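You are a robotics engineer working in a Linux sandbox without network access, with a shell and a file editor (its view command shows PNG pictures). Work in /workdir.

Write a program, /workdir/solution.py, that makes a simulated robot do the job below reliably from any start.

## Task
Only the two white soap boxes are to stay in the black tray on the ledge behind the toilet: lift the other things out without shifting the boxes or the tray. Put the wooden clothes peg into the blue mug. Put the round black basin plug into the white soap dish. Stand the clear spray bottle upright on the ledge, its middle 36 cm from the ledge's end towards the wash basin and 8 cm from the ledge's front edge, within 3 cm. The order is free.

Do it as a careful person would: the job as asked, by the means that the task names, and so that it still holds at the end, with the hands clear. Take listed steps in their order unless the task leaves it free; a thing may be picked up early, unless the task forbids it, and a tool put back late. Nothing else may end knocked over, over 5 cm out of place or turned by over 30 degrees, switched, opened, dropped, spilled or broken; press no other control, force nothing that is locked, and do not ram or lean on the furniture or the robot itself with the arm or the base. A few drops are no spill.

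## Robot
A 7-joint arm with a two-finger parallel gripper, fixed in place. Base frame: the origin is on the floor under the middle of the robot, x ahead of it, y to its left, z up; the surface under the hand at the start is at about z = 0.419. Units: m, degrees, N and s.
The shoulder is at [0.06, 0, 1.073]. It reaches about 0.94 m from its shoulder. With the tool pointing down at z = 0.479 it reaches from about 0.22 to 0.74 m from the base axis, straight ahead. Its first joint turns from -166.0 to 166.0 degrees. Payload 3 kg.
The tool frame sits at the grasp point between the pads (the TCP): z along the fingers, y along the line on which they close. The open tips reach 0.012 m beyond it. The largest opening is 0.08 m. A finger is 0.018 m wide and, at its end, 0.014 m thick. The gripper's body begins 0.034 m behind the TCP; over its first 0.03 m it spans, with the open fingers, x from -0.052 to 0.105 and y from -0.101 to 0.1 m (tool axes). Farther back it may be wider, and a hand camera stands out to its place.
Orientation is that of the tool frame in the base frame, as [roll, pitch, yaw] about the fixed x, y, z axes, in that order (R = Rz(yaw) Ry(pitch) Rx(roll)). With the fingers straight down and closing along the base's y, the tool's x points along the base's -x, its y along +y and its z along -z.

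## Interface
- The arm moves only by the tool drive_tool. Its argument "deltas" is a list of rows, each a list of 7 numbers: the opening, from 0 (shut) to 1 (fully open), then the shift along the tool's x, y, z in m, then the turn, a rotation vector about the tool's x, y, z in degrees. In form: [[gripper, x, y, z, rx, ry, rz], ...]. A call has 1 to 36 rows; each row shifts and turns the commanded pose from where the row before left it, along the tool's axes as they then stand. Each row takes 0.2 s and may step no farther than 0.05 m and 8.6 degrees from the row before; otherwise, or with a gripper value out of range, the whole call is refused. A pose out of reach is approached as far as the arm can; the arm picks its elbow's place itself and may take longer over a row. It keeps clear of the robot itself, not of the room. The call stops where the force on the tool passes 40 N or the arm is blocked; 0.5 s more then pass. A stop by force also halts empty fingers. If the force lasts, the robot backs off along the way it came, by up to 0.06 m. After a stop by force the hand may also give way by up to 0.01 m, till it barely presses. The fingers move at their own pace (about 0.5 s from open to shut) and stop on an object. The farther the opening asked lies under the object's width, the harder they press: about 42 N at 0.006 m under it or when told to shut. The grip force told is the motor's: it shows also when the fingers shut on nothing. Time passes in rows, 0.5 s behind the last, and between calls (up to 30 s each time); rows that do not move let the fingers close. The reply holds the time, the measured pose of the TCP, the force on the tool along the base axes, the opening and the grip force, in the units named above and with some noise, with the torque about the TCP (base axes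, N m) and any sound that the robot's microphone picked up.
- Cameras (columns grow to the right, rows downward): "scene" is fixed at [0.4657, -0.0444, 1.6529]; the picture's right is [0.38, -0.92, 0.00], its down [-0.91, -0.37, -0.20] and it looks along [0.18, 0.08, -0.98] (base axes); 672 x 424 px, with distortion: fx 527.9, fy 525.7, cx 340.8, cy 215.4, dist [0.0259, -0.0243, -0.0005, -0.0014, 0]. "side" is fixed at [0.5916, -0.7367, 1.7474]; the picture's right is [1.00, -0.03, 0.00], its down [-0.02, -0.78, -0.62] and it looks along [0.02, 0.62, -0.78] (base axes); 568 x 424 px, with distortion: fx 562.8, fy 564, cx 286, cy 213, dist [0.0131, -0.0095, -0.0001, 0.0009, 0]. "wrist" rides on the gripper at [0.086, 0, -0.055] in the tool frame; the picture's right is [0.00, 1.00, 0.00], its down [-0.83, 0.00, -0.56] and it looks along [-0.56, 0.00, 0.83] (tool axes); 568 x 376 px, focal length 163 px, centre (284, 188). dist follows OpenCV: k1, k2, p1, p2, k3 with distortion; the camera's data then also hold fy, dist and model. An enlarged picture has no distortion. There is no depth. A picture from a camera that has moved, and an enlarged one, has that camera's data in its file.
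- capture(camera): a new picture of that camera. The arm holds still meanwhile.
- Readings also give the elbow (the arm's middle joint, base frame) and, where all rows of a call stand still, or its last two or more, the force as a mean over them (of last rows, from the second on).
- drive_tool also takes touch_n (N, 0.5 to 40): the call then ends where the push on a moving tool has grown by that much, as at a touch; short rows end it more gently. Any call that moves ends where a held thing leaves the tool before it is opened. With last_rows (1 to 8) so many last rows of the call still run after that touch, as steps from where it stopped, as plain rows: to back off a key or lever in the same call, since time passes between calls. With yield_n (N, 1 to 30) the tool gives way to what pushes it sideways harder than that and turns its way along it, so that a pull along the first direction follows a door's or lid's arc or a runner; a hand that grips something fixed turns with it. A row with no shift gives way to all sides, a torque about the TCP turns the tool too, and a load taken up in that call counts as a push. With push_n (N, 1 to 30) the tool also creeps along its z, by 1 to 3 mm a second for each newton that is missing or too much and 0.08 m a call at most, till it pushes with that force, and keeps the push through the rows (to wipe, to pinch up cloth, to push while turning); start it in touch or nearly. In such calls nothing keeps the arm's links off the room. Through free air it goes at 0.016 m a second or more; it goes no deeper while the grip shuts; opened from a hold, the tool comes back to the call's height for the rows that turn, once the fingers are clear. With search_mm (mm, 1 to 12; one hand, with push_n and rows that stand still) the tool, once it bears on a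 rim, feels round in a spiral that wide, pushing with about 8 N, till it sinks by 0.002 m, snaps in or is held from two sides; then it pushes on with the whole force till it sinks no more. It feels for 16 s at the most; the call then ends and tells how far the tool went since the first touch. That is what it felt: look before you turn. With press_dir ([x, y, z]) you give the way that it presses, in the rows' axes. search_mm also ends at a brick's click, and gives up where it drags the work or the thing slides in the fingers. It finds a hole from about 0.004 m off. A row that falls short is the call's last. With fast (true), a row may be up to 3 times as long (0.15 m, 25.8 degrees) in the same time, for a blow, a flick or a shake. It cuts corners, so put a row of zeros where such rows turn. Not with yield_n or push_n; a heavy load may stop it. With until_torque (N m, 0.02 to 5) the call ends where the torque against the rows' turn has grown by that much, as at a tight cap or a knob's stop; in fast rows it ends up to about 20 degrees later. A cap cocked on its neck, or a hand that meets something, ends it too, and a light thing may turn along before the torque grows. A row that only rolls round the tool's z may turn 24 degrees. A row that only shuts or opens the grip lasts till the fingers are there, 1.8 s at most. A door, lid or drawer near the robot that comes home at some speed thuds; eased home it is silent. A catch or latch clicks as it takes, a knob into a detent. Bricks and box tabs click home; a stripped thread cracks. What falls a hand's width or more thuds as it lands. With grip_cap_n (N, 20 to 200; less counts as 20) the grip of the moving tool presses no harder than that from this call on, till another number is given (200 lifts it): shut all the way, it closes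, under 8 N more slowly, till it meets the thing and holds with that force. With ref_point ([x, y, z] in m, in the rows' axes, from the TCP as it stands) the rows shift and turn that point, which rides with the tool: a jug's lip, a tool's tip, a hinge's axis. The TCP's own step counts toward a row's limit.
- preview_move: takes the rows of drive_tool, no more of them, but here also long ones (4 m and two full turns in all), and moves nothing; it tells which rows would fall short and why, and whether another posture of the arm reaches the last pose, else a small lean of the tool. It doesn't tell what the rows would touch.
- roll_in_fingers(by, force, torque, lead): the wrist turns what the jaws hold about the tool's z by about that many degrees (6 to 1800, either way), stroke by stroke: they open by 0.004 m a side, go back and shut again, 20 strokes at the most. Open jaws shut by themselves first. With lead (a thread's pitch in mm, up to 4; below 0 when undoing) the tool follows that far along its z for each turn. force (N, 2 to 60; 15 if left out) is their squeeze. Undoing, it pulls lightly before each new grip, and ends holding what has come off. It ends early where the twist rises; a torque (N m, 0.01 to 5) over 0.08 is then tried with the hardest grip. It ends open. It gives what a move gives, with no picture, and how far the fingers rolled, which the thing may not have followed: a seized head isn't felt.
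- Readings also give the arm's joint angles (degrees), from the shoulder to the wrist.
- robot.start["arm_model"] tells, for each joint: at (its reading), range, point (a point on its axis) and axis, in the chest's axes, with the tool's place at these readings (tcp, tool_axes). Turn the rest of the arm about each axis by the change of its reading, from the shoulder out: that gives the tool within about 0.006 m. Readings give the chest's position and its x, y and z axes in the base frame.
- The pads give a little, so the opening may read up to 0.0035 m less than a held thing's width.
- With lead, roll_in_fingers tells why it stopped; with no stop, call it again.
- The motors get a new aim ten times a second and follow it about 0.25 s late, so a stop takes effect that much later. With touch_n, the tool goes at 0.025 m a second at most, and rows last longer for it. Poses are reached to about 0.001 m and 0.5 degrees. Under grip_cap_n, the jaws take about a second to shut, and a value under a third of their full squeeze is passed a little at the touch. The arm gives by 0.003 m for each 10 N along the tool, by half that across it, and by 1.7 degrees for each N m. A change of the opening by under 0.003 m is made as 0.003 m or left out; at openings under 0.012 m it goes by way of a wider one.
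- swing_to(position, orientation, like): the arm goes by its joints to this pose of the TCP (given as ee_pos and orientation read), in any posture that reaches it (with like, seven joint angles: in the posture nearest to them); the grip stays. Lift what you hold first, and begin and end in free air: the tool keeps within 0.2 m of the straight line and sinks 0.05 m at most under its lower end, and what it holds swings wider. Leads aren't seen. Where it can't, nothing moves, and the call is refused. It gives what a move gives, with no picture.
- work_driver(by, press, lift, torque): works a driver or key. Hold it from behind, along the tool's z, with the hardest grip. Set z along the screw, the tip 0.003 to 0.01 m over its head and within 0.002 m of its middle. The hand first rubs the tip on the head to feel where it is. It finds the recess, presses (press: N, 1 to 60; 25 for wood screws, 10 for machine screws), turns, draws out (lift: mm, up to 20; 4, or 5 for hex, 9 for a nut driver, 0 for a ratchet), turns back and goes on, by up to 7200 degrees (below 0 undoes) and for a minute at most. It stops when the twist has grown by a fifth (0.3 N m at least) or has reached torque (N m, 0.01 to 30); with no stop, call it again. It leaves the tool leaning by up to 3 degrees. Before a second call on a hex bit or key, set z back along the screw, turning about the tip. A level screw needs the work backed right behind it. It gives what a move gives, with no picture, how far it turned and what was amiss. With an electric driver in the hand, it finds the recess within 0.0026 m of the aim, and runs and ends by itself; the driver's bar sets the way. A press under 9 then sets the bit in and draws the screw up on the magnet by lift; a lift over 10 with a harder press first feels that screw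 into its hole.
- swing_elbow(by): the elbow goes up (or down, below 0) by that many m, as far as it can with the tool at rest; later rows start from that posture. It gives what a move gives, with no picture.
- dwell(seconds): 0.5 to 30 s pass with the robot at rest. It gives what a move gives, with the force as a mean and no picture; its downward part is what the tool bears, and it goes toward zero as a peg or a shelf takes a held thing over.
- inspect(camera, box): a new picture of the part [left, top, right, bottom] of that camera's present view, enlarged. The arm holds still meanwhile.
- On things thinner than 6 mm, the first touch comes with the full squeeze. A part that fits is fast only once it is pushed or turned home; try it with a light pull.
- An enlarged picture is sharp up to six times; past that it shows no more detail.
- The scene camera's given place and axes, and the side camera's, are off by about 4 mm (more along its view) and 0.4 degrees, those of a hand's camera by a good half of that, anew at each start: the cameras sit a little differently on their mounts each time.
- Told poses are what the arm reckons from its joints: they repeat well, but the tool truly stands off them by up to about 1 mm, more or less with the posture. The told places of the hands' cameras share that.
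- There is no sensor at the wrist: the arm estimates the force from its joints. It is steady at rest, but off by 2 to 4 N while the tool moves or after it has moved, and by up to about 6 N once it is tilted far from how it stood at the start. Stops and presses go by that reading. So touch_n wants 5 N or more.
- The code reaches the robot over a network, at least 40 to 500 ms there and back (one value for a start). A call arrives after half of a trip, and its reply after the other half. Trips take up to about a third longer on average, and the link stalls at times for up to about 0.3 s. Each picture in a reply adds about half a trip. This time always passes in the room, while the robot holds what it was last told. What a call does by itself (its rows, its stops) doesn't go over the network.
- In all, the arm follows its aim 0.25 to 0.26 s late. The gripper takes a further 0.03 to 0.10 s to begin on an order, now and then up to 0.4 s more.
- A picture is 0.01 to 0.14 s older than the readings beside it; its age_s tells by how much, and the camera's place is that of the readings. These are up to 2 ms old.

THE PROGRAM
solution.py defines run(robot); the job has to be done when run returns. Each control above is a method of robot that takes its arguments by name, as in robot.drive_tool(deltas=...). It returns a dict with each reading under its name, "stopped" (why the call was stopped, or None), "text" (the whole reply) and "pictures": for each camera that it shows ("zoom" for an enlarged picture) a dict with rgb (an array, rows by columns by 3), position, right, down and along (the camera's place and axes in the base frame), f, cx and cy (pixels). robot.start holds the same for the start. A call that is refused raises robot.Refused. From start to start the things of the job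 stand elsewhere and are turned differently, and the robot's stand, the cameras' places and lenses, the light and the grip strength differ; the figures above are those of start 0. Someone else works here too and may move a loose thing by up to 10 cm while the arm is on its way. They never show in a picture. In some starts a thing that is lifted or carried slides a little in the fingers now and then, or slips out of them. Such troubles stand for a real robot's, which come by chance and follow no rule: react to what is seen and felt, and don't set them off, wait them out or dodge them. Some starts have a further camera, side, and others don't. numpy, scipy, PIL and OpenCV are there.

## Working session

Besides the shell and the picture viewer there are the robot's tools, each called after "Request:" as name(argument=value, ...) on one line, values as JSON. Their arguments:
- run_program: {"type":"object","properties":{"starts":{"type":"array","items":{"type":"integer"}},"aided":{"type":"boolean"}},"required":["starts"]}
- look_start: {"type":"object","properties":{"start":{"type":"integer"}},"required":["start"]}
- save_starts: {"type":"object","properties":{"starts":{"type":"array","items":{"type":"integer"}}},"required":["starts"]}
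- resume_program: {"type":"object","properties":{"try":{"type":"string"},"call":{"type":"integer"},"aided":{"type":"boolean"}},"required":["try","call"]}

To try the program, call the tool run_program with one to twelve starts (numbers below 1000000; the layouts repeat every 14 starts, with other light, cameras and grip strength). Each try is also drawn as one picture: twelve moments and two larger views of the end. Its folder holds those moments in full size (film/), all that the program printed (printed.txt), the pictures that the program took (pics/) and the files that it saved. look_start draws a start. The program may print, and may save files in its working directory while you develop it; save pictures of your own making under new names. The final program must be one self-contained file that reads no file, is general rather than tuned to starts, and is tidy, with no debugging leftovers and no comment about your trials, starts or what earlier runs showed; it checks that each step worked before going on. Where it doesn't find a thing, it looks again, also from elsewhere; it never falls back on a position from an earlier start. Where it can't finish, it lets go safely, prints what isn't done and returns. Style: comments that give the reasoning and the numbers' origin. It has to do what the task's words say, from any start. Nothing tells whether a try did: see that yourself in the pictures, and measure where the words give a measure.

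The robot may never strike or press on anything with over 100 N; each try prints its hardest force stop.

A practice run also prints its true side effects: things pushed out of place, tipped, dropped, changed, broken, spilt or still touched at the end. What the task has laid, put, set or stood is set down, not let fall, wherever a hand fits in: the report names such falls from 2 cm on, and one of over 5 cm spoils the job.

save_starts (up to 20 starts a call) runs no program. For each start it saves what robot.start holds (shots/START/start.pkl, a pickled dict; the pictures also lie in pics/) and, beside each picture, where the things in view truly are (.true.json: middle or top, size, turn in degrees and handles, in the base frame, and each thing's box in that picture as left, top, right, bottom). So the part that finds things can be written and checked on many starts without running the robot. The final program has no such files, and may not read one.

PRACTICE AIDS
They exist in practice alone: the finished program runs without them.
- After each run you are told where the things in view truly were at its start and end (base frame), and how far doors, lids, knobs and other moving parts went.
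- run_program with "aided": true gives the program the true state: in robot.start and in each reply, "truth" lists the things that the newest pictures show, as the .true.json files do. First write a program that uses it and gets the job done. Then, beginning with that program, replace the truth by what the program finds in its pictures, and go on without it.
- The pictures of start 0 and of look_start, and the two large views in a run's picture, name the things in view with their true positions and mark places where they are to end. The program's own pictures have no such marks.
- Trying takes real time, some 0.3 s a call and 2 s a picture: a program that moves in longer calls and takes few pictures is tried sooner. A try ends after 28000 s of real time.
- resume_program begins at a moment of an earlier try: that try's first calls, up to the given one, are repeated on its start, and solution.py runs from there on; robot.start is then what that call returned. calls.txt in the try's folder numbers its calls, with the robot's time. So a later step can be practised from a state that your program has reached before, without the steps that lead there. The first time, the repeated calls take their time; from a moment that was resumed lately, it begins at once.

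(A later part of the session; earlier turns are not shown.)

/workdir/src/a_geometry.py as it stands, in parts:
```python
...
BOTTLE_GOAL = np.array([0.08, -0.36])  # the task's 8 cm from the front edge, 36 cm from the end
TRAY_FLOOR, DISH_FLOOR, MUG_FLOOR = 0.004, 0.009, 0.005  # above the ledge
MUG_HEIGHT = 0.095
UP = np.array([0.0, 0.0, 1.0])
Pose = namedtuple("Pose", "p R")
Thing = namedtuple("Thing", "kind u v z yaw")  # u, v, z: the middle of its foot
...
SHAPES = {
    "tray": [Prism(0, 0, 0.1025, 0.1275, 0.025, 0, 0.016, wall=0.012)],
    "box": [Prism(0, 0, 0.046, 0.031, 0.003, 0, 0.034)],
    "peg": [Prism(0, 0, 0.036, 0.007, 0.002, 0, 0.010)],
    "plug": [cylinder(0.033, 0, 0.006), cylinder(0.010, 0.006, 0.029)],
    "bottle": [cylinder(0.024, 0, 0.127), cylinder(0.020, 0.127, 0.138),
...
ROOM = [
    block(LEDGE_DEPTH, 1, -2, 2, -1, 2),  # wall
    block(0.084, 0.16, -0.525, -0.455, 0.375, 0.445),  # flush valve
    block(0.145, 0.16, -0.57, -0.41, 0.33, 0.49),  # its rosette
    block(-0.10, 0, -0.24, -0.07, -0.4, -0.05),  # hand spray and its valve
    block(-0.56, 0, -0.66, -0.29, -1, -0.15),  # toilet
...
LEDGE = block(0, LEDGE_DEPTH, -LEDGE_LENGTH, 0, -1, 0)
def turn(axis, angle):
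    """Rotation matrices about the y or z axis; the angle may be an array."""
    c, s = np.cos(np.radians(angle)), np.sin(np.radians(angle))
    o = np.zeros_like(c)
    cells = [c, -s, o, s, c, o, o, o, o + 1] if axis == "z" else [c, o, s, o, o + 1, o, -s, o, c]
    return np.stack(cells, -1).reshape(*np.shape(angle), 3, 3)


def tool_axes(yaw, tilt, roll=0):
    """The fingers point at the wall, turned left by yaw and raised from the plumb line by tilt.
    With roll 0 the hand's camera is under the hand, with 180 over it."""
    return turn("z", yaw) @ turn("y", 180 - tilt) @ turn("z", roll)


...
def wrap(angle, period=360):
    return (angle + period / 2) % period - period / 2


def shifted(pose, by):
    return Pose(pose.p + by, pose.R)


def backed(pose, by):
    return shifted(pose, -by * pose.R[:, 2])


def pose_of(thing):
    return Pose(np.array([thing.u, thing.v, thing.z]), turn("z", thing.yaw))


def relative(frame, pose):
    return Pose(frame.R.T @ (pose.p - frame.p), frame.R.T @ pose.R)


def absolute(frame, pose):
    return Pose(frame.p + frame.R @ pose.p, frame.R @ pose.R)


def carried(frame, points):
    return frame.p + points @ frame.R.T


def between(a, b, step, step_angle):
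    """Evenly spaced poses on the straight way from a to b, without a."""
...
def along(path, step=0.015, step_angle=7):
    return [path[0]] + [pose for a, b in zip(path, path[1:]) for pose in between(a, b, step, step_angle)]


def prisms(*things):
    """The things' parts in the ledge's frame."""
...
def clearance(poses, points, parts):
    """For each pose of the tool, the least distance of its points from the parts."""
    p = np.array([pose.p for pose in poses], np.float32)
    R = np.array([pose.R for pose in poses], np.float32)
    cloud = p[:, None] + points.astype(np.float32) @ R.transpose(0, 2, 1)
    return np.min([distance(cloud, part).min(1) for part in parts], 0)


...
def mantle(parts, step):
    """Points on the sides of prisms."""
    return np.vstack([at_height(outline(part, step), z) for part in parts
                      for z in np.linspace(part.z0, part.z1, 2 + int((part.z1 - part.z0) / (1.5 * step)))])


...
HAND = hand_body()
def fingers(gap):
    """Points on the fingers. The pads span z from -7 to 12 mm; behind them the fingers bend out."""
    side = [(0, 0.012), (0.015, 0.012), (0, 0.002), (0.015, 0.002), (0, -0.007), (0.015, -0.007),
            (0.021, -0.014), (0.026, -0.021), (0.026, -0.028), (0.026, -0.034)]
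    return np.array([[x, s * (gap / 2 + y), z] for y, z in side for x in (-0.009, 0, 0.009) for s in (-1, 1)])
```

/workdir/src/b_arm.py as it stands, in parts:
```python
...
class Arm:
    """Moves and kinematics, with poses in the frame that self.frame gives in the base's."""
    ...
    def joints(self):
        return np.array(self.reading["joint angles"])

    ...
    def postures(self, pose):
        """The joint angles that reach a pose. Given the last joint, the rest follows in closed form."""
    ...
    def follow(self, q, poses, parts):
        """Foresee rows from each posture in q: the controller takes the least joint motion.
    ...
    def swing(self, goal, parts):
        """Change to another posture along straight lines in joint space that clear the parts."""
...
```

```bash
cd /workdir; cat > src/c_plan.py <<'E'

# ------------------------------------------------------------------------------------------------
# Choosing grasps, releases and the ways between them
# ------------------------------------------------------------------------------------------------

# Width at the grasp, and the openings to come with and to let go with. They are kept small where
# the fingers have to pass between the soap boxes or come out of the mug.
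Jaws = namedtuple("Jaws", "width open loose")
JAWS = {"peg": Jaws(0.014, 0.027, 0.021), "plug": Jaws(0.020, 0.034, 0.030),
        "bottle": Jaws(0.048, 0.076, 0.070)}

AMPLE = 0.012  # clearance past which more is no better: several times the error of sight and arm
LEAST = 0.003  # clearance under which nothing is tried
PLAY = 5  # degrees that a foreseen posture has to keep from the joints' limits

Option = namedtuple("Option", "score room pose way_out")  # way_out: from the pose to free air
Plan = namedtuple("Plan", "room posture approach carry retreat")


def obstacles(things, without=()):
    return ROOM + prisms(*(thing for name, thing in things.items() if name not in without))


def grasps(thing):
    """Poses of the tool that hold the thing, each with a cost that weighs against clearance. The
    fingers always close level, so that the grip doesn't tip it."""
    foot = pose_of(thing).p
    if thing.kind == "peg":
        # By one end, so that it can hang into the mug; rather the jaws' end, which doesn't give.
        for end, tilt in product((0, 180), range(10, 50, 5)):
            R = tool_axes(thing.yaw + end, tilt)
            lowest_corner = (fingers(0) @ R[2]).min()
            yield (Pose(foot + turn("z", thing.yaw + end) @ [-0.022, 0, 0.0015 - lowest_corner], R),
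                   1e-4 * abs(tilt - 35) + (0.002 if end else 0))
    elif thing.kind == "plug":
        # By its knob, with the fingertips just clear of the disc.
        for yaw, tilt in product(range(-90, 91, 5), range(5, 45, 5)):
            yield backed(Pose(foot + 0.027 * UP, tool_axes(yaw, tilt)), 0.001), 2e-5 * abs(yaw) + 5e-5 * abs(tilt - 20)
    else:
        # By its body, over its centre of mass and well under the trigger. The pads' middle is
        # 2.5 mm beyond the TCP.
        for yaw, tilt, roll in product(range(-45, 46, 5), range(65, 95, 5), (0, 180)):
            yield backed(Pose(foot + 0.105 * UP, tool_axes(yaw, tilt, roll)), 0.0025), 2e-5 * abs(yaw)


def releases(kind, held, things, spot):
    """Poses of the tool that put down a thing whose pose in the tool's frame is held, with costs."""
    if kind == "peg":
        # The peg is as long as the mug is wide, so it has to go in end first: with the hand rolled
        # over, it hangs almost plumb. The lower its end gets, the better.
        mug = things["mug"]
        ends = carried(held, np.array([[-0.036, 0, 0.005], [0.036, 0, 0.005]]))
        for yaw, tilt, depth in product(range(-60, 61, 10), range(15, 55, 5), (-0.005, 0.002, 0.008)):
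            R = tool_axes(yaw, tilt, 180)
            hanging = ends @ R.T
            low_end = hanging[np.argmin(hanging[:, 2])]
            p = [mug.u, mug.v, MUG_HEIGHT - depth] - 0.25 * low_end * [1, 1, 0]
            yield Pose(p, R), 0.25 * (p[2] + low_end[2]) - 0.007 + 2e-5 * abs(yaw)
        return
    if kind == "plug":
        dish = things["dish"]  # its floor is 35 mm longer than the plug is wide
        feet = [(carried(pose_of(dish), np.array([x, 0, DISH_FLOOR])), 0.15 * abs(x)) for x in (0, -0.012, 0.012)]
    else:
        feet = [(np.r_[spot, 0], 0)]
    upright = held.R.T  # the tool's axes when the thing stands upright at yaw 0
    heading = np.degrees(np.arctan2(upright[1, 2], upright[0, 2]))
    for (foot, cost), yaw in product(feet, range(-90, 91, 5)):
        R = turn("z", yaw - heading) @ upright
        yield Pose(foot - R @ held.p, R), cost + 2e-5 * abs(yaw)


class Planner:
    """Plans how to move one thing among the others as they were last seen."""

    def __init__(self, arm, things, name, spot=None):
        self.arm, self.things, self.name, self.spot = arm, things, name, spot
        self.jaws = JAWS[name]
        self.others = obstacles(things, [name])
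        self.body = mantle(SHAPES[name], 0.007)

    def room(self, poses, gap, own=()):
        """Clearance of the hand. The fingertips may come down to the ledge and up to the thing."""
        return np.minimum(clearance(poses, HAND, self.others + [LEDGE, *own]),
                          clearance(poses, fingers(gap), self.others))

    def ranked(self, candidates, gap, own=(), held=None):
        """The candidates that the arm reaches, best first, each with its best way out."""
        poses, costs = map(list, zip(*candidates))
        room = self.room(poses, gap, own)
        if self.name == "peg" and held:
            room = np.minimum(room, clearance(poses, carried(held, self.body), self.others))
        options = []
        for i in np.argsort(costs - np.minimum(room, AMPLE)):
            if len(options) == 24 or room[i] < LEAST:
                break
            play = self.arm.play(self.arm.postures(poses[i])).max(initial=0)
            if play < PLAY:
                continue
            # The way up is also that of the thing; the empty hand may instead leave backwards.
            up, back = 0.05 * UP, -0.055 * poses[i].R[:, 2]
            rising, leaving = (self.room([shifted(poses[i], share * way) for share in (0.25, 0.5, 1)], gap).min()
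                               for way in (up, back))
            way_out = back if self.name == "bottle" or leaving > rising else up
            least = min(room[i], rising, leaving if way_out is back else np.inf)
            score = min(least, AMPLE) - costs[i] - 2e-4 * max(0, 18 - play)
            options.append(Option(score, least, poses[i], way_out))
        return sorted((o for o in options if o.room >= LEAST), key=lambda o: -o.score)

    def stand_off(self, option, own):
        """The poses from an option out to where the arm has room to swing."""
        near = shifted(option.pose, option.way_out)
        best = None
        for back, up in sorted(product((0.03, 0.06, 0.09, 0.12), (0, 0.03, 0.06, 0.1)), key=sum):
            far = shifted(near, [-back, 0, up])
            room = self.room(between(near, far, 0.015, 7), self.jaws.open, own)
            rank = (min(room.min(), option.room), min(room[-1], 0.045))
            if best is None or rank > best[0]:
                best = rank, far
        return [option.pose, near, best[1]]

    def carry(self, start, release, held):
        """The poses from start to a release: low and over the ledge, as far as there is room, so
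        that a thing that slips out doesn't fall far."""
        load = carried(held, self.body)
        points = np.vstack([HAND[::2], fingers(self.jaws.width), load])
        rim = MUG_HEIGHT + 0.015 if self.name == "peg" else 0

        def raised(pose, height):
            return shifted(pose, UP * max(0, height - carried(pose, load)[:, 2].min()))

        # A half turn of the hand may go either way round.
        (yaw0, pitch0, roll0), (yaw1, pitch1, roll1) = (Rotation.from_matrix(pose.R).as_euler("ZYZ", degrees=True)
                                                        for pose in (start, release))
        roll = wrap(roll1 - roll0)
        middles = [tool_axes(yaw0 + wrap(yaw1 - yaw0) / 2, 180 - (pitch0 + pitch1) / 2, roll0 + r / 2)
                   for r in ([roll] if abs(roll) < 90 else [roll, roll - 360 * np.sign(roll)])]
        lanes = sorted(product((0.015, 0.03, 0.052, 0.075, 0.11, 0.16), (None, 0.06, 0.04, 0.02, -0.02)),
                       key=lambda lane: lane[0] + (0 if lane[1] is None else 0.002 + 20 * (0.06 - lane[1]) ** 2))
        for middle in middles:
            best = LEAST, None
            for height, u in lanes:
                a, d = raised(start, height), raised(release, max(height, rim))
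                b, c = (pose if u is None else shifted(pose, [min(0, u - pose.p[0]), 0, 0]) for pose in (a, d))
                path = [a, b, Pose((b.p + c.p) / 2, middle), c, d]
                room = clearance(along(path, 0.02, 10), points, self.others + [LEDGE]).min()
                if room > best[0] + 0.001:
                    best = room, path
                if room >= 0.9 * AMPLE:
                    break
            if best[1]:
                yield best[1] + [release]

    def deliveries(self, start, held):
        """Ways to put the held thing down and leave it, best first: (option, carry, retreat)."""
        for option in self.ranked(releases(self.name, held, self.things, self.spot), self.jaws.loose, held=held)[:8]:
            own = [] if self.name == "peg" else prisms(standing(self.name, absolute(option.pose, held)))
            retreat = self.stand_off(option, own)[1:]
            for carry in self.carry(start, option.pose, held):
                yield option, carry, retreat

    def delivery(self, held):
        """The best delivery from where the arm now is, or None."""
        for option, carry, retreat in self.deliveries(self.arm.pose, held):
            if self.arm.follow(self.arm.joints[None], along([self.arm.pose] + carry + retreat), self.others)[1][0] > 0:
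                return Plan(option.room, None, [], carry, retreat)
        return None

    def plan(self):
        """The best way through the whole move that one posture of the arm can follow, or None."""
        thing = self.things[self.name]
        own = prisms(thing)
        best, best_score, tilts = None, -np.inf, []
        for grasp in self.ranked(grasps(thing), self.jaws.open, own):
            tilt = round(grasp.pose.R[2, 2], 2), round(grasp.pose.R[2, 0], 2)
            if grasp.score <= best_score or tilts.count(tilt) == 2:
                continue
            tilts.append(tilt)
            approach = self.stand_off(grasp, own)[::-1]
            first = self.arm.postures(approach[0])
            at_grasp, play = self.arm.follow(first, along(approach), self.others)
            first, at_grasp, play = (x[play > PLAY] for x in (first, at_grasp, play))
            if not len(first):
                continue
            for release, carry, retreat in self.deliveries(grasp.pose, relative(grasp.pose, pose_of(thing))):
                if min(grasp.score, release.score) <= best_score:
                    break
                least = np.minimum(play, self.arm.follow(at_grasp, along([grasp.pose] + carry + retreat), self.others)[1])
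                # Of the postures with play enough, the one nearest to the present posture.
                i = np.argmax(np.minimum(least, 18) - 0.02 * np.abs(first - self.arm.joints).max(1))
                score = min(grasp.score, release.score) - 2e-4 * max(0, 12 - least[i])
                if least[i] > PLAY and score > best_score:
                    best_score = score + 5e-4  # searching on for less than that isn't worth while
                    best = Plan(min(grasp.room, release.room), first[i], approach, carry, retreat)
        return best


def standing(kind, pose):
    """A thing at a pose, taken as upright."""
    return Thing(kind, *pose.p, np.degrees(np.arctan2(pose.R[1, 0], pose.R[0, 0])))

E
cat > layouts.py <<'E'
import json,glob,pickle
def truth_things(T,frame):
    out={}
    fy=np.degrees(np.arctan2(frame.R[1,0],frame.R[0,0]))
    for t in T:
        n=t['name']
        if 'yaw' not in t or 'centre' not in t: continue
        p=frame.R.T@(np.array(t['centre'])-frame.p); yaw=wrap(t['yaw']-fy); z=t['foot_top_z'][0]-.589
        d=turn('z',yaw)
        if n=='clothes peg': q=p+d@[0,.004,0]; out['peg']=Thing('peg',q[0],q[1],z,yaw)
        if n=='mug': q=p-d@[.0185,0,0]; out['mug']=Thing('mug',q[0],q[1],z,yaw)
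        if n=='plain spray bottle': out['bottle']=Thing('bottle',p[0],p[1],z,wrap(yaw+180))
        if n=='basin plug': out['plug']=Thing('plug',p[0],p[1],z,0.)
        if n=='soap dish': out['dish']=Thing('dish',p[0],p[1],z,yaw)
        if n=='tray': out['tray']=Thing('tray',p[0],p[1],z,wrap(yaw+90))
        if n=='dispenser lid': out['dispenser']=Thing('dispenser',p[0],p[1],0,yaw)
        if n=='soap box': out['box1' if p[1]>-.135 else 'box2']=Thing('box',p[0],p[1],z,yaw)
    return out
def truth_frame(T):
    t=[t for t in T if t['name']=='toilet ledge'][0]; R=turn('z',t['yaw']+90.)
    return Pose(np.array(t['top'])-R@[.08,-.46,0],R)
def defaults(th):
    return {'tray':Thing('tray',.059,-.133,0,0.),'box1':Thing('box',.042,-.068,.004,0.),'box2':Thing('box',.042,-.202,.004,0.),
      'dispenser':Thing('dispenser',.09,min(-.694,th['mug'].v-.125),0,-125.)}|th
def load(s):
    T=[t for f in glob.glob(f'shots/{s}/pics/*.true.json') for t in json.load(open(f))['things']]
    fr=truth_frame(T); return pickle.load(open(f'shots/{s}/start.pkl','rb')),fr,defaults(truth_things(T,fr))
E
cat > t_plan.py <<'E'
import sys,time,types
exec(''.join(open(f).read() for f in ['src/a_geometry.py','src/b_arm.py','src/c_plan.py','layouts.py']))
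np.set_printoptions(precision=3,suppress=True,linewidth=200)
def eul(p):
    a=Rotation.from_matrix(p.R).as_euler('ZYZ',degrees=True); return '(%.0f,%.0f,%.0f)'%(a[0],180-a[1],a[2])
def show(tag,arm,th,name,spot=None):
    t=time.time(); P=Planner(arm,th,name,spot); pl=P.plan()
    if pl is None: print('  ',tag,'NONE %.1fs'%(time.time()-t)); return
    play=arm.follow(pl.posture[None],along(pl.approach+pl.carry+pl.retreat),P.others)[1][0]
    print('  ',tag,'room %.1f play %.0f'%(pl.room*1000,play),'g',eul(pl.approach[-1]),'off',pl.approach[0].p,'lane',pl.carry[1].p[[0,2]],'rel',eul(pl.carry[-1]),pl.carry[-1].p,pl.posture.round(),'%.1fs'%(time.time()-t))
for s in map(int,sys.argv[1:]):
    st,fr,th=load(s); arm=Arm(types.SimpleNamespace(start=st)); arm.frame=fr
    print(s,{k:np.round(th[k][1:],3).tolist() for k in('dish','mug','dispenser')})
    show('peg',arm,th,'peg'); del th['peg']
    show('bottle',arm,th,'bottle',BOTTLE_GOAL)
    show('plug/tray',arm,th,'plug')
    for spot in [(.08,-.36),(.088,-.35),(.11,-.31)]:
        show(f'plug/{spot}',arm,th|{'bottle':Thing('bottle',*spot,0,70.)},'plug')
E
python3 t_plan.py 0 1 3 6 12
```

```text
0 {'dish': [0.067, -0.449, 0.0, 0.0], 'mug': [0.076, -0.549, 0.0, 0.0], 'dispenser': [0.09, -0.694, 0.0, -125.0]}
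   peg NONE 0.0s
   bottle room 12.5 play 15 g (0,90,180) off [ 0.035 -0.05   0.139] lane [0.119 0.157] rel (0,90,180) [ 0.077 -0.36   0.105] [  72.   71.  -37.  102. -121.   55.    9.] 0.5s
   plug/tray room 6.4 play 28 g (20,20,0) off [ 0.064 -0.142  0.114] lane [0.112 0.103] rel (-45,20,-0) [ 0.067 -0.449  0.037] [ 18.  53.   1. 106.   3.   1.  -5.] 0.6s
   plug/(0.08, -0.36) room 4.7 play 26 g (0,15,0) off [ 0.068 -0.135  0.115] lane [-0.02  0.08] rel (65,15,0) [ 0.055 -0.449  0.037] [ 20.  53.  -2. 101. -15.  12.  33.] 1.2s
   plug/(0.088, -0.35) room 4.7 play 26 g (0,15,0) off [ 0.068 -0.135  0.115] lane [-0.02  0.08] rel (65,15,0) [ 0.055 -0.449  0.037] [ 20.  53.  -2. 101. -15.  12.  33.] 1.2s
   plug/(0.11, -0.31) room 9.9 play 15 g (0,25,0) off [ 0.082 -0.135  0.112] lane [0.02 0.08] rel (-30,25,-0) [ 0.067 -0.449  0.037] [ 31.  57. -13. 103.  -3.  -2.  29.] 1.0s
1 {'dish': [0.067, -0.452, 0.0, 0.0], 'mug': [0.076, -0.551, 0.0, 0.0], 'dispenser': [0.093, -0.696, 0.0, -125.0]}
   peg NONE 0.0s
   bottle room 12.5 play 13 g (5,90,180) off [ 0.034 -0.056  0.139] lane [0.119 0.157] rel (-5,90,180) [ 0.078 -0.36   0.105] [  97.   69.  -22.   87. -137.   59.   -1.] 0.6s
   plug/tray room 6.8 play 13 g (20,20,0) off [ 0.064 -0.142  0.114] lane [0.111 0.103] rel (-45,20,-0) [ 0.067 -0.451  0.037] [65. 62. -0. 85.  1. 13. -1.] 0.7s
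   plug/(0.08, -0.36) room 4.7 play 9 g (0,15,0) off [ 0.067 -0.135  0.115] lane [-0.02  0.08] rel (65,15,0) [ 0.055 -0.452  0.037] [67. 64. -2. 79. -9. 24. 29.] 1.9s
   plug/(0.088, -0.35) room 4.7 play 9 g (0,15,0) off [ 0.067 -0.135  0.115] lane [-0.02  0.08] rel (65,15,0) [ 0.055 -0.452  0.037] [67. 64. -2. 79. -9. 24. 29.] 1.6s
   plug/(0.11, -0.31) room 10.1 play 12 g (0,20,0) off [ 0.081 -0.135  0.112] lane [0.02 0.08] rel (-30,20,-0) [ 0.067 -0.451  0.037] [ 67.  66.  -3.  77. -13.  19.  33.] 0.8s
3 {'dish': [0.056, -0.494, 0.0, -180.0], 'mug': [0.076, -0.593, 0.0, 0.0], 'dispenser': [0.09, -0.718, 0.0, -125.0]}
   peg NONE 0.0s
   bottle room 12.5 play 14 g (0,90,180) off [ 0.035 -0.05   0.139] lane [0.119 0.157] rel (-15,90,180) [ 0.078 -0.359  0.105] [  44.   69.  -21.   89. -140.   60.    1.] 0.9s
   plug/tray room 6.4 play 10 g (20,20,0) off [ 0.064 -0.142  0.114] lane [0.112 0.103] rel (-45,20,-0) [ 0.056 -0.494  0.037] [ 10.  63.   2.  83.   4.  14. -13.] 0.8s
   plug/(0.08, -0.36) room 11.2 play 10 g (0,20,0) off [ 0.052 -0.135  0.112] lane [-0.02   0.188] rel (-55,20,-0) [ 0.056 -0.494  0.037] [15. 62. -3. 86. -9. 13. 23.] 0.9s
   plug/(0.088, -0.35) room 11.2 play 10 g (0,20,0) off [ 0.052 -0.135  0.112] lane [-0.02   0.138] rel (-50,20,0) [ 0.056 -0.494  0.037] [15. 62. -3. 86. -9. 13. 23.] 0.7s
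   plug/(0.11, -0.31) room 11.2 play 10 g (0,20,0) off [ 0.052 -0.135  0.112] lane [0.02  0.103] rel (-45,20,0) [ 0.056 -0.494  0.037] [15. 62. -3. 86. -9. 13. 23.] 0.6s
6 {'dish': [0.097, -0.469, 0.0, -15.0], 'mug': [0.048, -0.58, 0.0, 0.0], 'dispenser': [0.09, -0.705, 0.0, -125.0]}
   peg NONE 0.0s
   bottle room 12.5 play 15 g (0,90,180) off [ 0.034 -0.05   0.139] lane [0.118 0.157] rel (0,90,180) [ 0.077 -0.36   0.105] [  72.   71.  -37.  102. -121.   55.    9.] 0.4s
   plug/tray room 4.3 play 28 g (20,15,0) off [ 0.037 -0.14   0.115] lane [0.111 0.103] rel (35,15,0) [ 0.085 -0.466  0.037] [ 18.  50.   0. 109.  -0.   6.  -1.] 0.9s
   plug/(0.08, -0.36) room 5.9 play 26 g (0,15,0) off [ 0.067 -0.135  0.115] lane [-0.02  0.08] rel (35,15,0) [ 0.085 -0.466  0.037] [ 20.  53.  -2. 101. -15.  12.  33.] 1.9s
   plug/(0.088, -0.35) room 5.9 play 26 g (0,15,0) off [ 0.067 -0.135  0.115] lane [-0.02  0.08] rel (35,15,0) [ 0.085 -0.466  0.037] [ 20.  53.  -2. 101. -15.  12.  33.] 2.4s
   plug/(0.11, -0.31) room 5.9 play 28 g (0,15,0) off [ 0.067 -0.135  0.115] lane [0.04  0.103] rel (35,15,0) [ 0.085 -0.466  0.037] [ 20.  53.  -2. 101. -15.  12.  33.] 2.7s
12 {'dish': [0.066, -0.449, 0.0, 0.0], 'mug': [0.076, -0.548, 0.0, 0.0], 'dispenser': [0.09, -0.694, 0.0, -125.0]}
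   peg NONE 0.0s
   bottle room 12.5 play 13 g (0,90,180) off [ 0.034 -0.05   0.139] lane [0.119 0.157] rel (0,90,180) [ 0.077 -0.36   0.105] [-15.  81.  44. 127. 145.  76. -47.] 0.5s
   plug/tray room 6.2 play 30 g (20,20,0) off [ 0.063 -0.141  0.114] lane [0.111 0.103] rel (-45,20,-0) [ 0.066 -0.448  0.037] [ 14.  52.  17. 114. -53.   1.  11.] 0.6s
   plug/(0.08, -0.36) room 5.7 play 17 g (0,10,0) off [ 0.071 -0.135  0.116] lane [-0.02  0.08] rel (65,10,0) [ 0.054 -0.449  0.037] [ 18.  50.  19. 110. -47.  16.  29.] 1.6s
   plug/(0.088, -0.35) room 5.7 play 19 g (0,10,0) off [ 0.071 -0.135  0.116] lane [-0.02  0.08] rel (65,10,0) [ 0.054 -0.449  0.037] [ 25.  49.  13. 112. -35.  13.  21.] 1.2s
   plug/(0.11, -0.31) room 10.0 play 19 g (0,20,0) off [ 0.081 -0.135  0.112] lane [0.02  0.103] rel (-30,20,-0) [ 0.066 -0.449  0.037] [ 31.  50.   3. 112. -47.  -3.  35.] 0.9s
```

```bash
cd /workdir; ls; cat src/a_geometry.py
```

```text
feas.py
geo0.py
grid.py
kin0.py
layouts.py
lib0.py
m1.py
mont.py
pics
rect.py
runs
shots
solution.py
src
start0
t_plan.py
t_swing.py
tr.py
v
"""Clear the black tray on the toilet's ledge of all but the soap boxes.

The peg goes into the mug, the plug into the soap dish and the spray bottle to a measured spot.
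Everything is reckoned in the ledge's frame, which is found in the pictures: the origin is on the
ledge's top, at the front corner towards the wash basin, u points to the wall, v to the basin
and z up. Lengths are in m and angles in degrees.

The things stand a finger's width from each other and from the wall, and the hand is 0.2 m wide.
So each grasp and each release is chosen by its clearance in a model of what has been seen.
"""
from collections import namedtuple
from itertools import product

import cv2
import numpy as np
from scipy.optimize import least_squares
from scipy.spatial.transform import Rotation

# ------------------------------------------------------------------------------------------------
# Shapes. Sizes are those of the things and the room, measured in enlarged pictures.
# ------------------------------------------------------------------------------------------------

LEDGE_HEIGHT, LEDGE_DEPTH, LEDGE_LENGTH = 0.589, 0.16, 0.79
BOTTLE_GOAL = np.array([0.08, -0.36])  # the task's 8 cm from the front edge, 36 cm from the end
TRAY_FLOOR, DISH_FLOOR, MUG_FLOOR = 0.004, 0.009, 0.005  # above the ledge
MUG_HEIGHT = 0.095
UP = np.array([0.0, 0.0, 1.0])

Pose = namedtuple("Pose", "p R")
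Thing = namedtuple("Thing", "kind u v z yaw")  # u, v, z: the middle of its foot

# An upright prism on a rectangle of half-sides a and b with corners rounded by r; it is hollow
# where its wall has a thickness.
Prism = namedtuple("Prism", "u v a b r z0 z1 wall yaw", defaults=(0.0, 0.0))


def cylinder(r, z0, z1, wall=0.0):
    return Prism(0, 0, r, r, r, z0, z1, wall)


def block(u0, u1, v0, v1, z0, z1):
    return Prism((u0 + u1) / 2, (v0 + v1) / 2, (u1 - u0) / 2, (v1 - v0) / 2, 0, z0, z1)


# Each thing's own x runs along its length: to the peg's handles, the bottle's nozzle and the
# mug's handle.
SHAPES = {
    "tray": [Prism(0, 0, 0.1025, 0.1275, 0.025, 0, 0.016, wall=0.012)],
    "box": [Prism(0, 0, 0.046, 0.031, 0.003, 0, 0.034)],
    "peg": [Prism(0, 0, 0.036, 0.007, 0.002, 0, 0.010)],
    "plug": [cylinder(0.033, 0, 0.006), cylinder(0.010, 0.006, 0.029)],
    "bottle": [cylinder(0.024, 0, 0.127), cylinder(0.020, 0.127, 0.138),
               cylinder(0.0145, 0.138, 0.164),
               block(-0.028, 0.037, -0.009, 0.009, 0.164, 0.205),  # head
               block(0.018, 0.036, -0.006, 0.006, 0.153, 0.180)],  # trigger
    "dish": [Prism(0, 0, 0.0625, 0.045, 0.022, 0, 0.024, wall=0.004)],
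    "mug": [cylinder(0.039, 0, MUG_HEIGHT, wall=0.003),
            block(0.039, 0.077, -0.007, 0.007, 0.02, 0.088)],
    "dispenser": [Prism(0, 0, 0.057, 0.044, 0.025, 0, 0.19),
                  block(-0.02, 0.02, -0.062, 0.062, 0.035, 0.065)],  # its key, on either side
}

ROOM = [
    block(LEDGE_DEPTH, 1, -2, 2, -1, 2),  # wall
    block(0.084, 0.16, -0.525, -0.455, 0.375, 0.445),  # flush valve
    block(0.145, 0.16, -0.57, -0.41, 0.33, 0.49),  # its rosette
    block(-0.10, 0, -0.24, -0.07, -0.4, -0.05),  # hand spray and its valve
    block(-0.56, 0, -0.66, -0.29, -1, -0.15),  # toilet
    block(-0.22, 0.16, 0.19, 0.9, 0.05, 0.16),  # the wash basin's counter
    block(-0.22, 0.16, 0.23, 0.9, 0.16, 0.28),  # wash basin
    block(-0.40, 0.16, -2, -0.95, -1, 0.50),  # cabinet and what stands on it
]
LEDGE = block(0, LEDGE_DEPTH, -LEDGE_LENGTH, 0, -1, 0)


def turn(axis, angle):
    """Rotation matrices about the y or z axis; the angle may be an array."""
    c, s = np.cos(np.radians(angle)), np.sin(np.radians(angle))
    o = np.zeros_like(c)
    cells = [c, -s, o, s, c, o, o, o, o + 1] if axis == "z" else [c, o, s, o, o + 1, o, -s, o, c]
    return np.stack(cells, -1).reshape(*np.shape(angle), 3, 3)


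def tool_axes(yaw, tilt, roll=0):
    """The fingers point at the wall, turned left by yaw and raised from the plumb line by tilt.
    With roll 0 the hand's camera is under the hand, with 180 over it."""
    return turn("z", yaw) @ turn("y", 180 - tilt) @ turn("z", roll)


def angle_between(R0, R1):
    return np.degrees(Rotation.from_matrix(R0.T @ R1).magnitude())


def wrap(angle, period=360):
    return (angle + period / 2) % period - period / 2


def shifted(pose, by):
    return Pose(pose.p + by, pose.R)


def backed(pose, by):
    return shifted(pose, -by * pose.R[:, 2])


def pose_of(thing):
    return Pose(np.array([thing.u, thing.v, thing.z]), turn("z", thing.yaw))


def relative(frame, pose):
    return Pose(frame.R.T @ (pose.p - frame.p), frame.R.T @ pose.R)


def absolute(frame, pose):
    return Pose(frame.p + frame.R @ pose.p, frame.R @ pose.R)


def carried(frame, points):
    return frame.p + points @ frame.R.T


def between(a, b, step, step_angle):
    """Evenly spaced poses on the straight way from a to b, without a."""
    rotation = Rotation.from_matrix(a.R.T @ b.R).as_rotvec()
    n = max(1, int(np.ceil(max(np.linalg.norm(b.p - a.p) / step,
                               np.degrees(np.linalg.norm(rotation)) / step_angle))))
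    shares = np.arange(1, n + 1) / n
    turns = Rotation.from_rotvec(shares[:, None] * rotation).as_matrix()
    return [Pose(a.p + s * (b.p - a.p), a.R @ R) for s, R in zip(shares, turns)]


def along(path, step=0.015, step_angle=7):
    return [path[0]] + [pose for a, b in zip(path, path[1:]) for pose in between(a, b, step, step_angle)]


def prisms(*things):
    """The things' parts in the ledge's frame."""
    parts = []
    for thing in things:
        for part in SHAPES[thing.kind]:
            u, v, _ = carried(pose_of(thing), np.array([part.u, part.v, 0]))
            parts.append(part._replace(u=u, v=v, yaw=thing.yaw, z0=thing.z + part.z0, z1=thing.z + part.z1))
    return parts


def distance(points, part):
    """Signed distance of the points from a prism."""
    c, s = float(np.cos(np.radians(part.yaw))), float(np.sin(np.radians(part.yaw)))
    du, dv = points[..., 0] - float(part.u), points[..., 1] - float(part.v)
    a = np.abs(du * c + dv * s) - (part.a - part.r)
    b = np.abs(dv * c - du * s) - (part.b - part.r)
    flat = np.sqrt(np.maximum(a, 0) ** 2 + np.maximum(b, 0) ** 2) + np.minimum(np.maximum(a, b), 0) - part.r
    if part.wall:
        flat = np.abs(flat + part.wall / 2) - part.wall / 2
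    high = np.maximum(float(part.z0) - points[..., 2], points[..., 2] - float(part.z1))
    return np.sqrt(np.maximum(flat, 0) ** 2 + np.maximum(high, 0) ** 2) + np.minimum(np.maximum(flat, high), 0)


def clearance(poses, points, parts):
    """For each pose of the tool, the least distance of its points from the parts."""
    p = np.array([pose.p for pose in poses], np.float32)
    R = np.array([pose.R for pose in poses], np.float32)
    cloud = p[:, None] + points.astype(np.float32) @ R.transpose(0, 2, 1)
    return np.min([distance(cloud, part).min(1) for part in parts], 0)


def outline(part, step):
    """Evenly spaced points (x, y) round a prism's footprint, anticlockwise."""
    angles = np.radians(np.linspace(0, 90, 10)[None] + np.array([0, 90, 180, 270])[:, None])
    corners = np.array([[1, 1], [-1, 1], [-1, -1], [1, -1]]) * [part.a - part.r, part.b - part.r]
    ring = (corners[:, None] + part.r * np.stack([np.cos(angles), np.sin(angles)], -1)).reshape(-1, 2)
    return resampled(ring, step) + [part.u, part.v]


def resampled(ring, step):
    """Points about a step apart round a closed polygon."""
    ring = np.vstack([ring, ring[:1]])
    way = np.r_[0, np.cumsum(np.linalg.norm(np.diff(ring, axis=0), axis=1))]
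    at = np.linspace(0, way[-1], max(8, int(way[-1] / step)), endpoint=False)
    return np.stack([np.interp(at, way, column) for column in ring.T], 1)


def at_height(points, z):
    return np.c_[points, np.full(len(points), z)]


def mantle(parts, step):
    """Points on the sides of prisms."""
    return np.vstack([at_height(outline(part, step), z) for part in parts
                      for z in np.linspace(part.z0, part.z1, 2 + int((part.z1 - part.z0) / (1.5 * step)))])


def hand_body():
    """Points on the hand without its fingers, in the tool's axes."""
    housing = np.vstack([mantle([block(-0.02, 0.02, -0.102, 0.102, -0.108, -0.034)], 0.009),
                         [[0, y, -0.034] for y in np.linspace(-0.1, 0.1, 21)]])
    bulge = np.interp(housing[:, 2], [-0.09, -0.04, -0.034], [0.55, 0.2, 0])  # thicker in the middle
    housing[:, 0] *= 1 + bulge * np.clip(1 - np.abs(housing[:, 1]) / 0.1, 0, 1)
    cube = mantle([block(-0.012, 0.012, -0.012, 0.012, -0.012, 0.012)], 0.008)
    camera = cube @ turn("y", -34.2).T + [0.0935, 0, -0.066]
    stalk = np.linspace([0.03, 0, -0.089], [0.083, 0, -0.068], 7)
    black_block = mantle([block(-0.052, -0.03, -0.016, 0.016, -0.081, -0.045)], 0.009)
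    wrist = mantle([cylinder(0.046, -0.29, -0.109), block(-0.04, 0.04, -0.088, -0.03, -0.148, -0.11),
                    block(-0.008, 0.008, 0.05, 0.105, -0.13, -0.11)], 0.025)
    return np.vstack([housing, camera, stalk, black_block, wrist])


HAND = hand_body()


def fingers(gap):
    """Points on the fingers. The pads span z from -7 to 12 mm; behind them the fingers bend out."""
    side = [(0, 0.012), (0.015, 0.012), (0, 0.002), (0.015, 0.002), (0, -0.007), (0.015, -0.007),
            (0.021, -0.014), (0.026, -0.021), (0.026, -0.028), (0.026, -0.034)]
    return np.array([[x, s * (gap / 2 + y), z] for y, z in side for x in (-0.009, 0, 0.009) for s in (-1, 1)])
```

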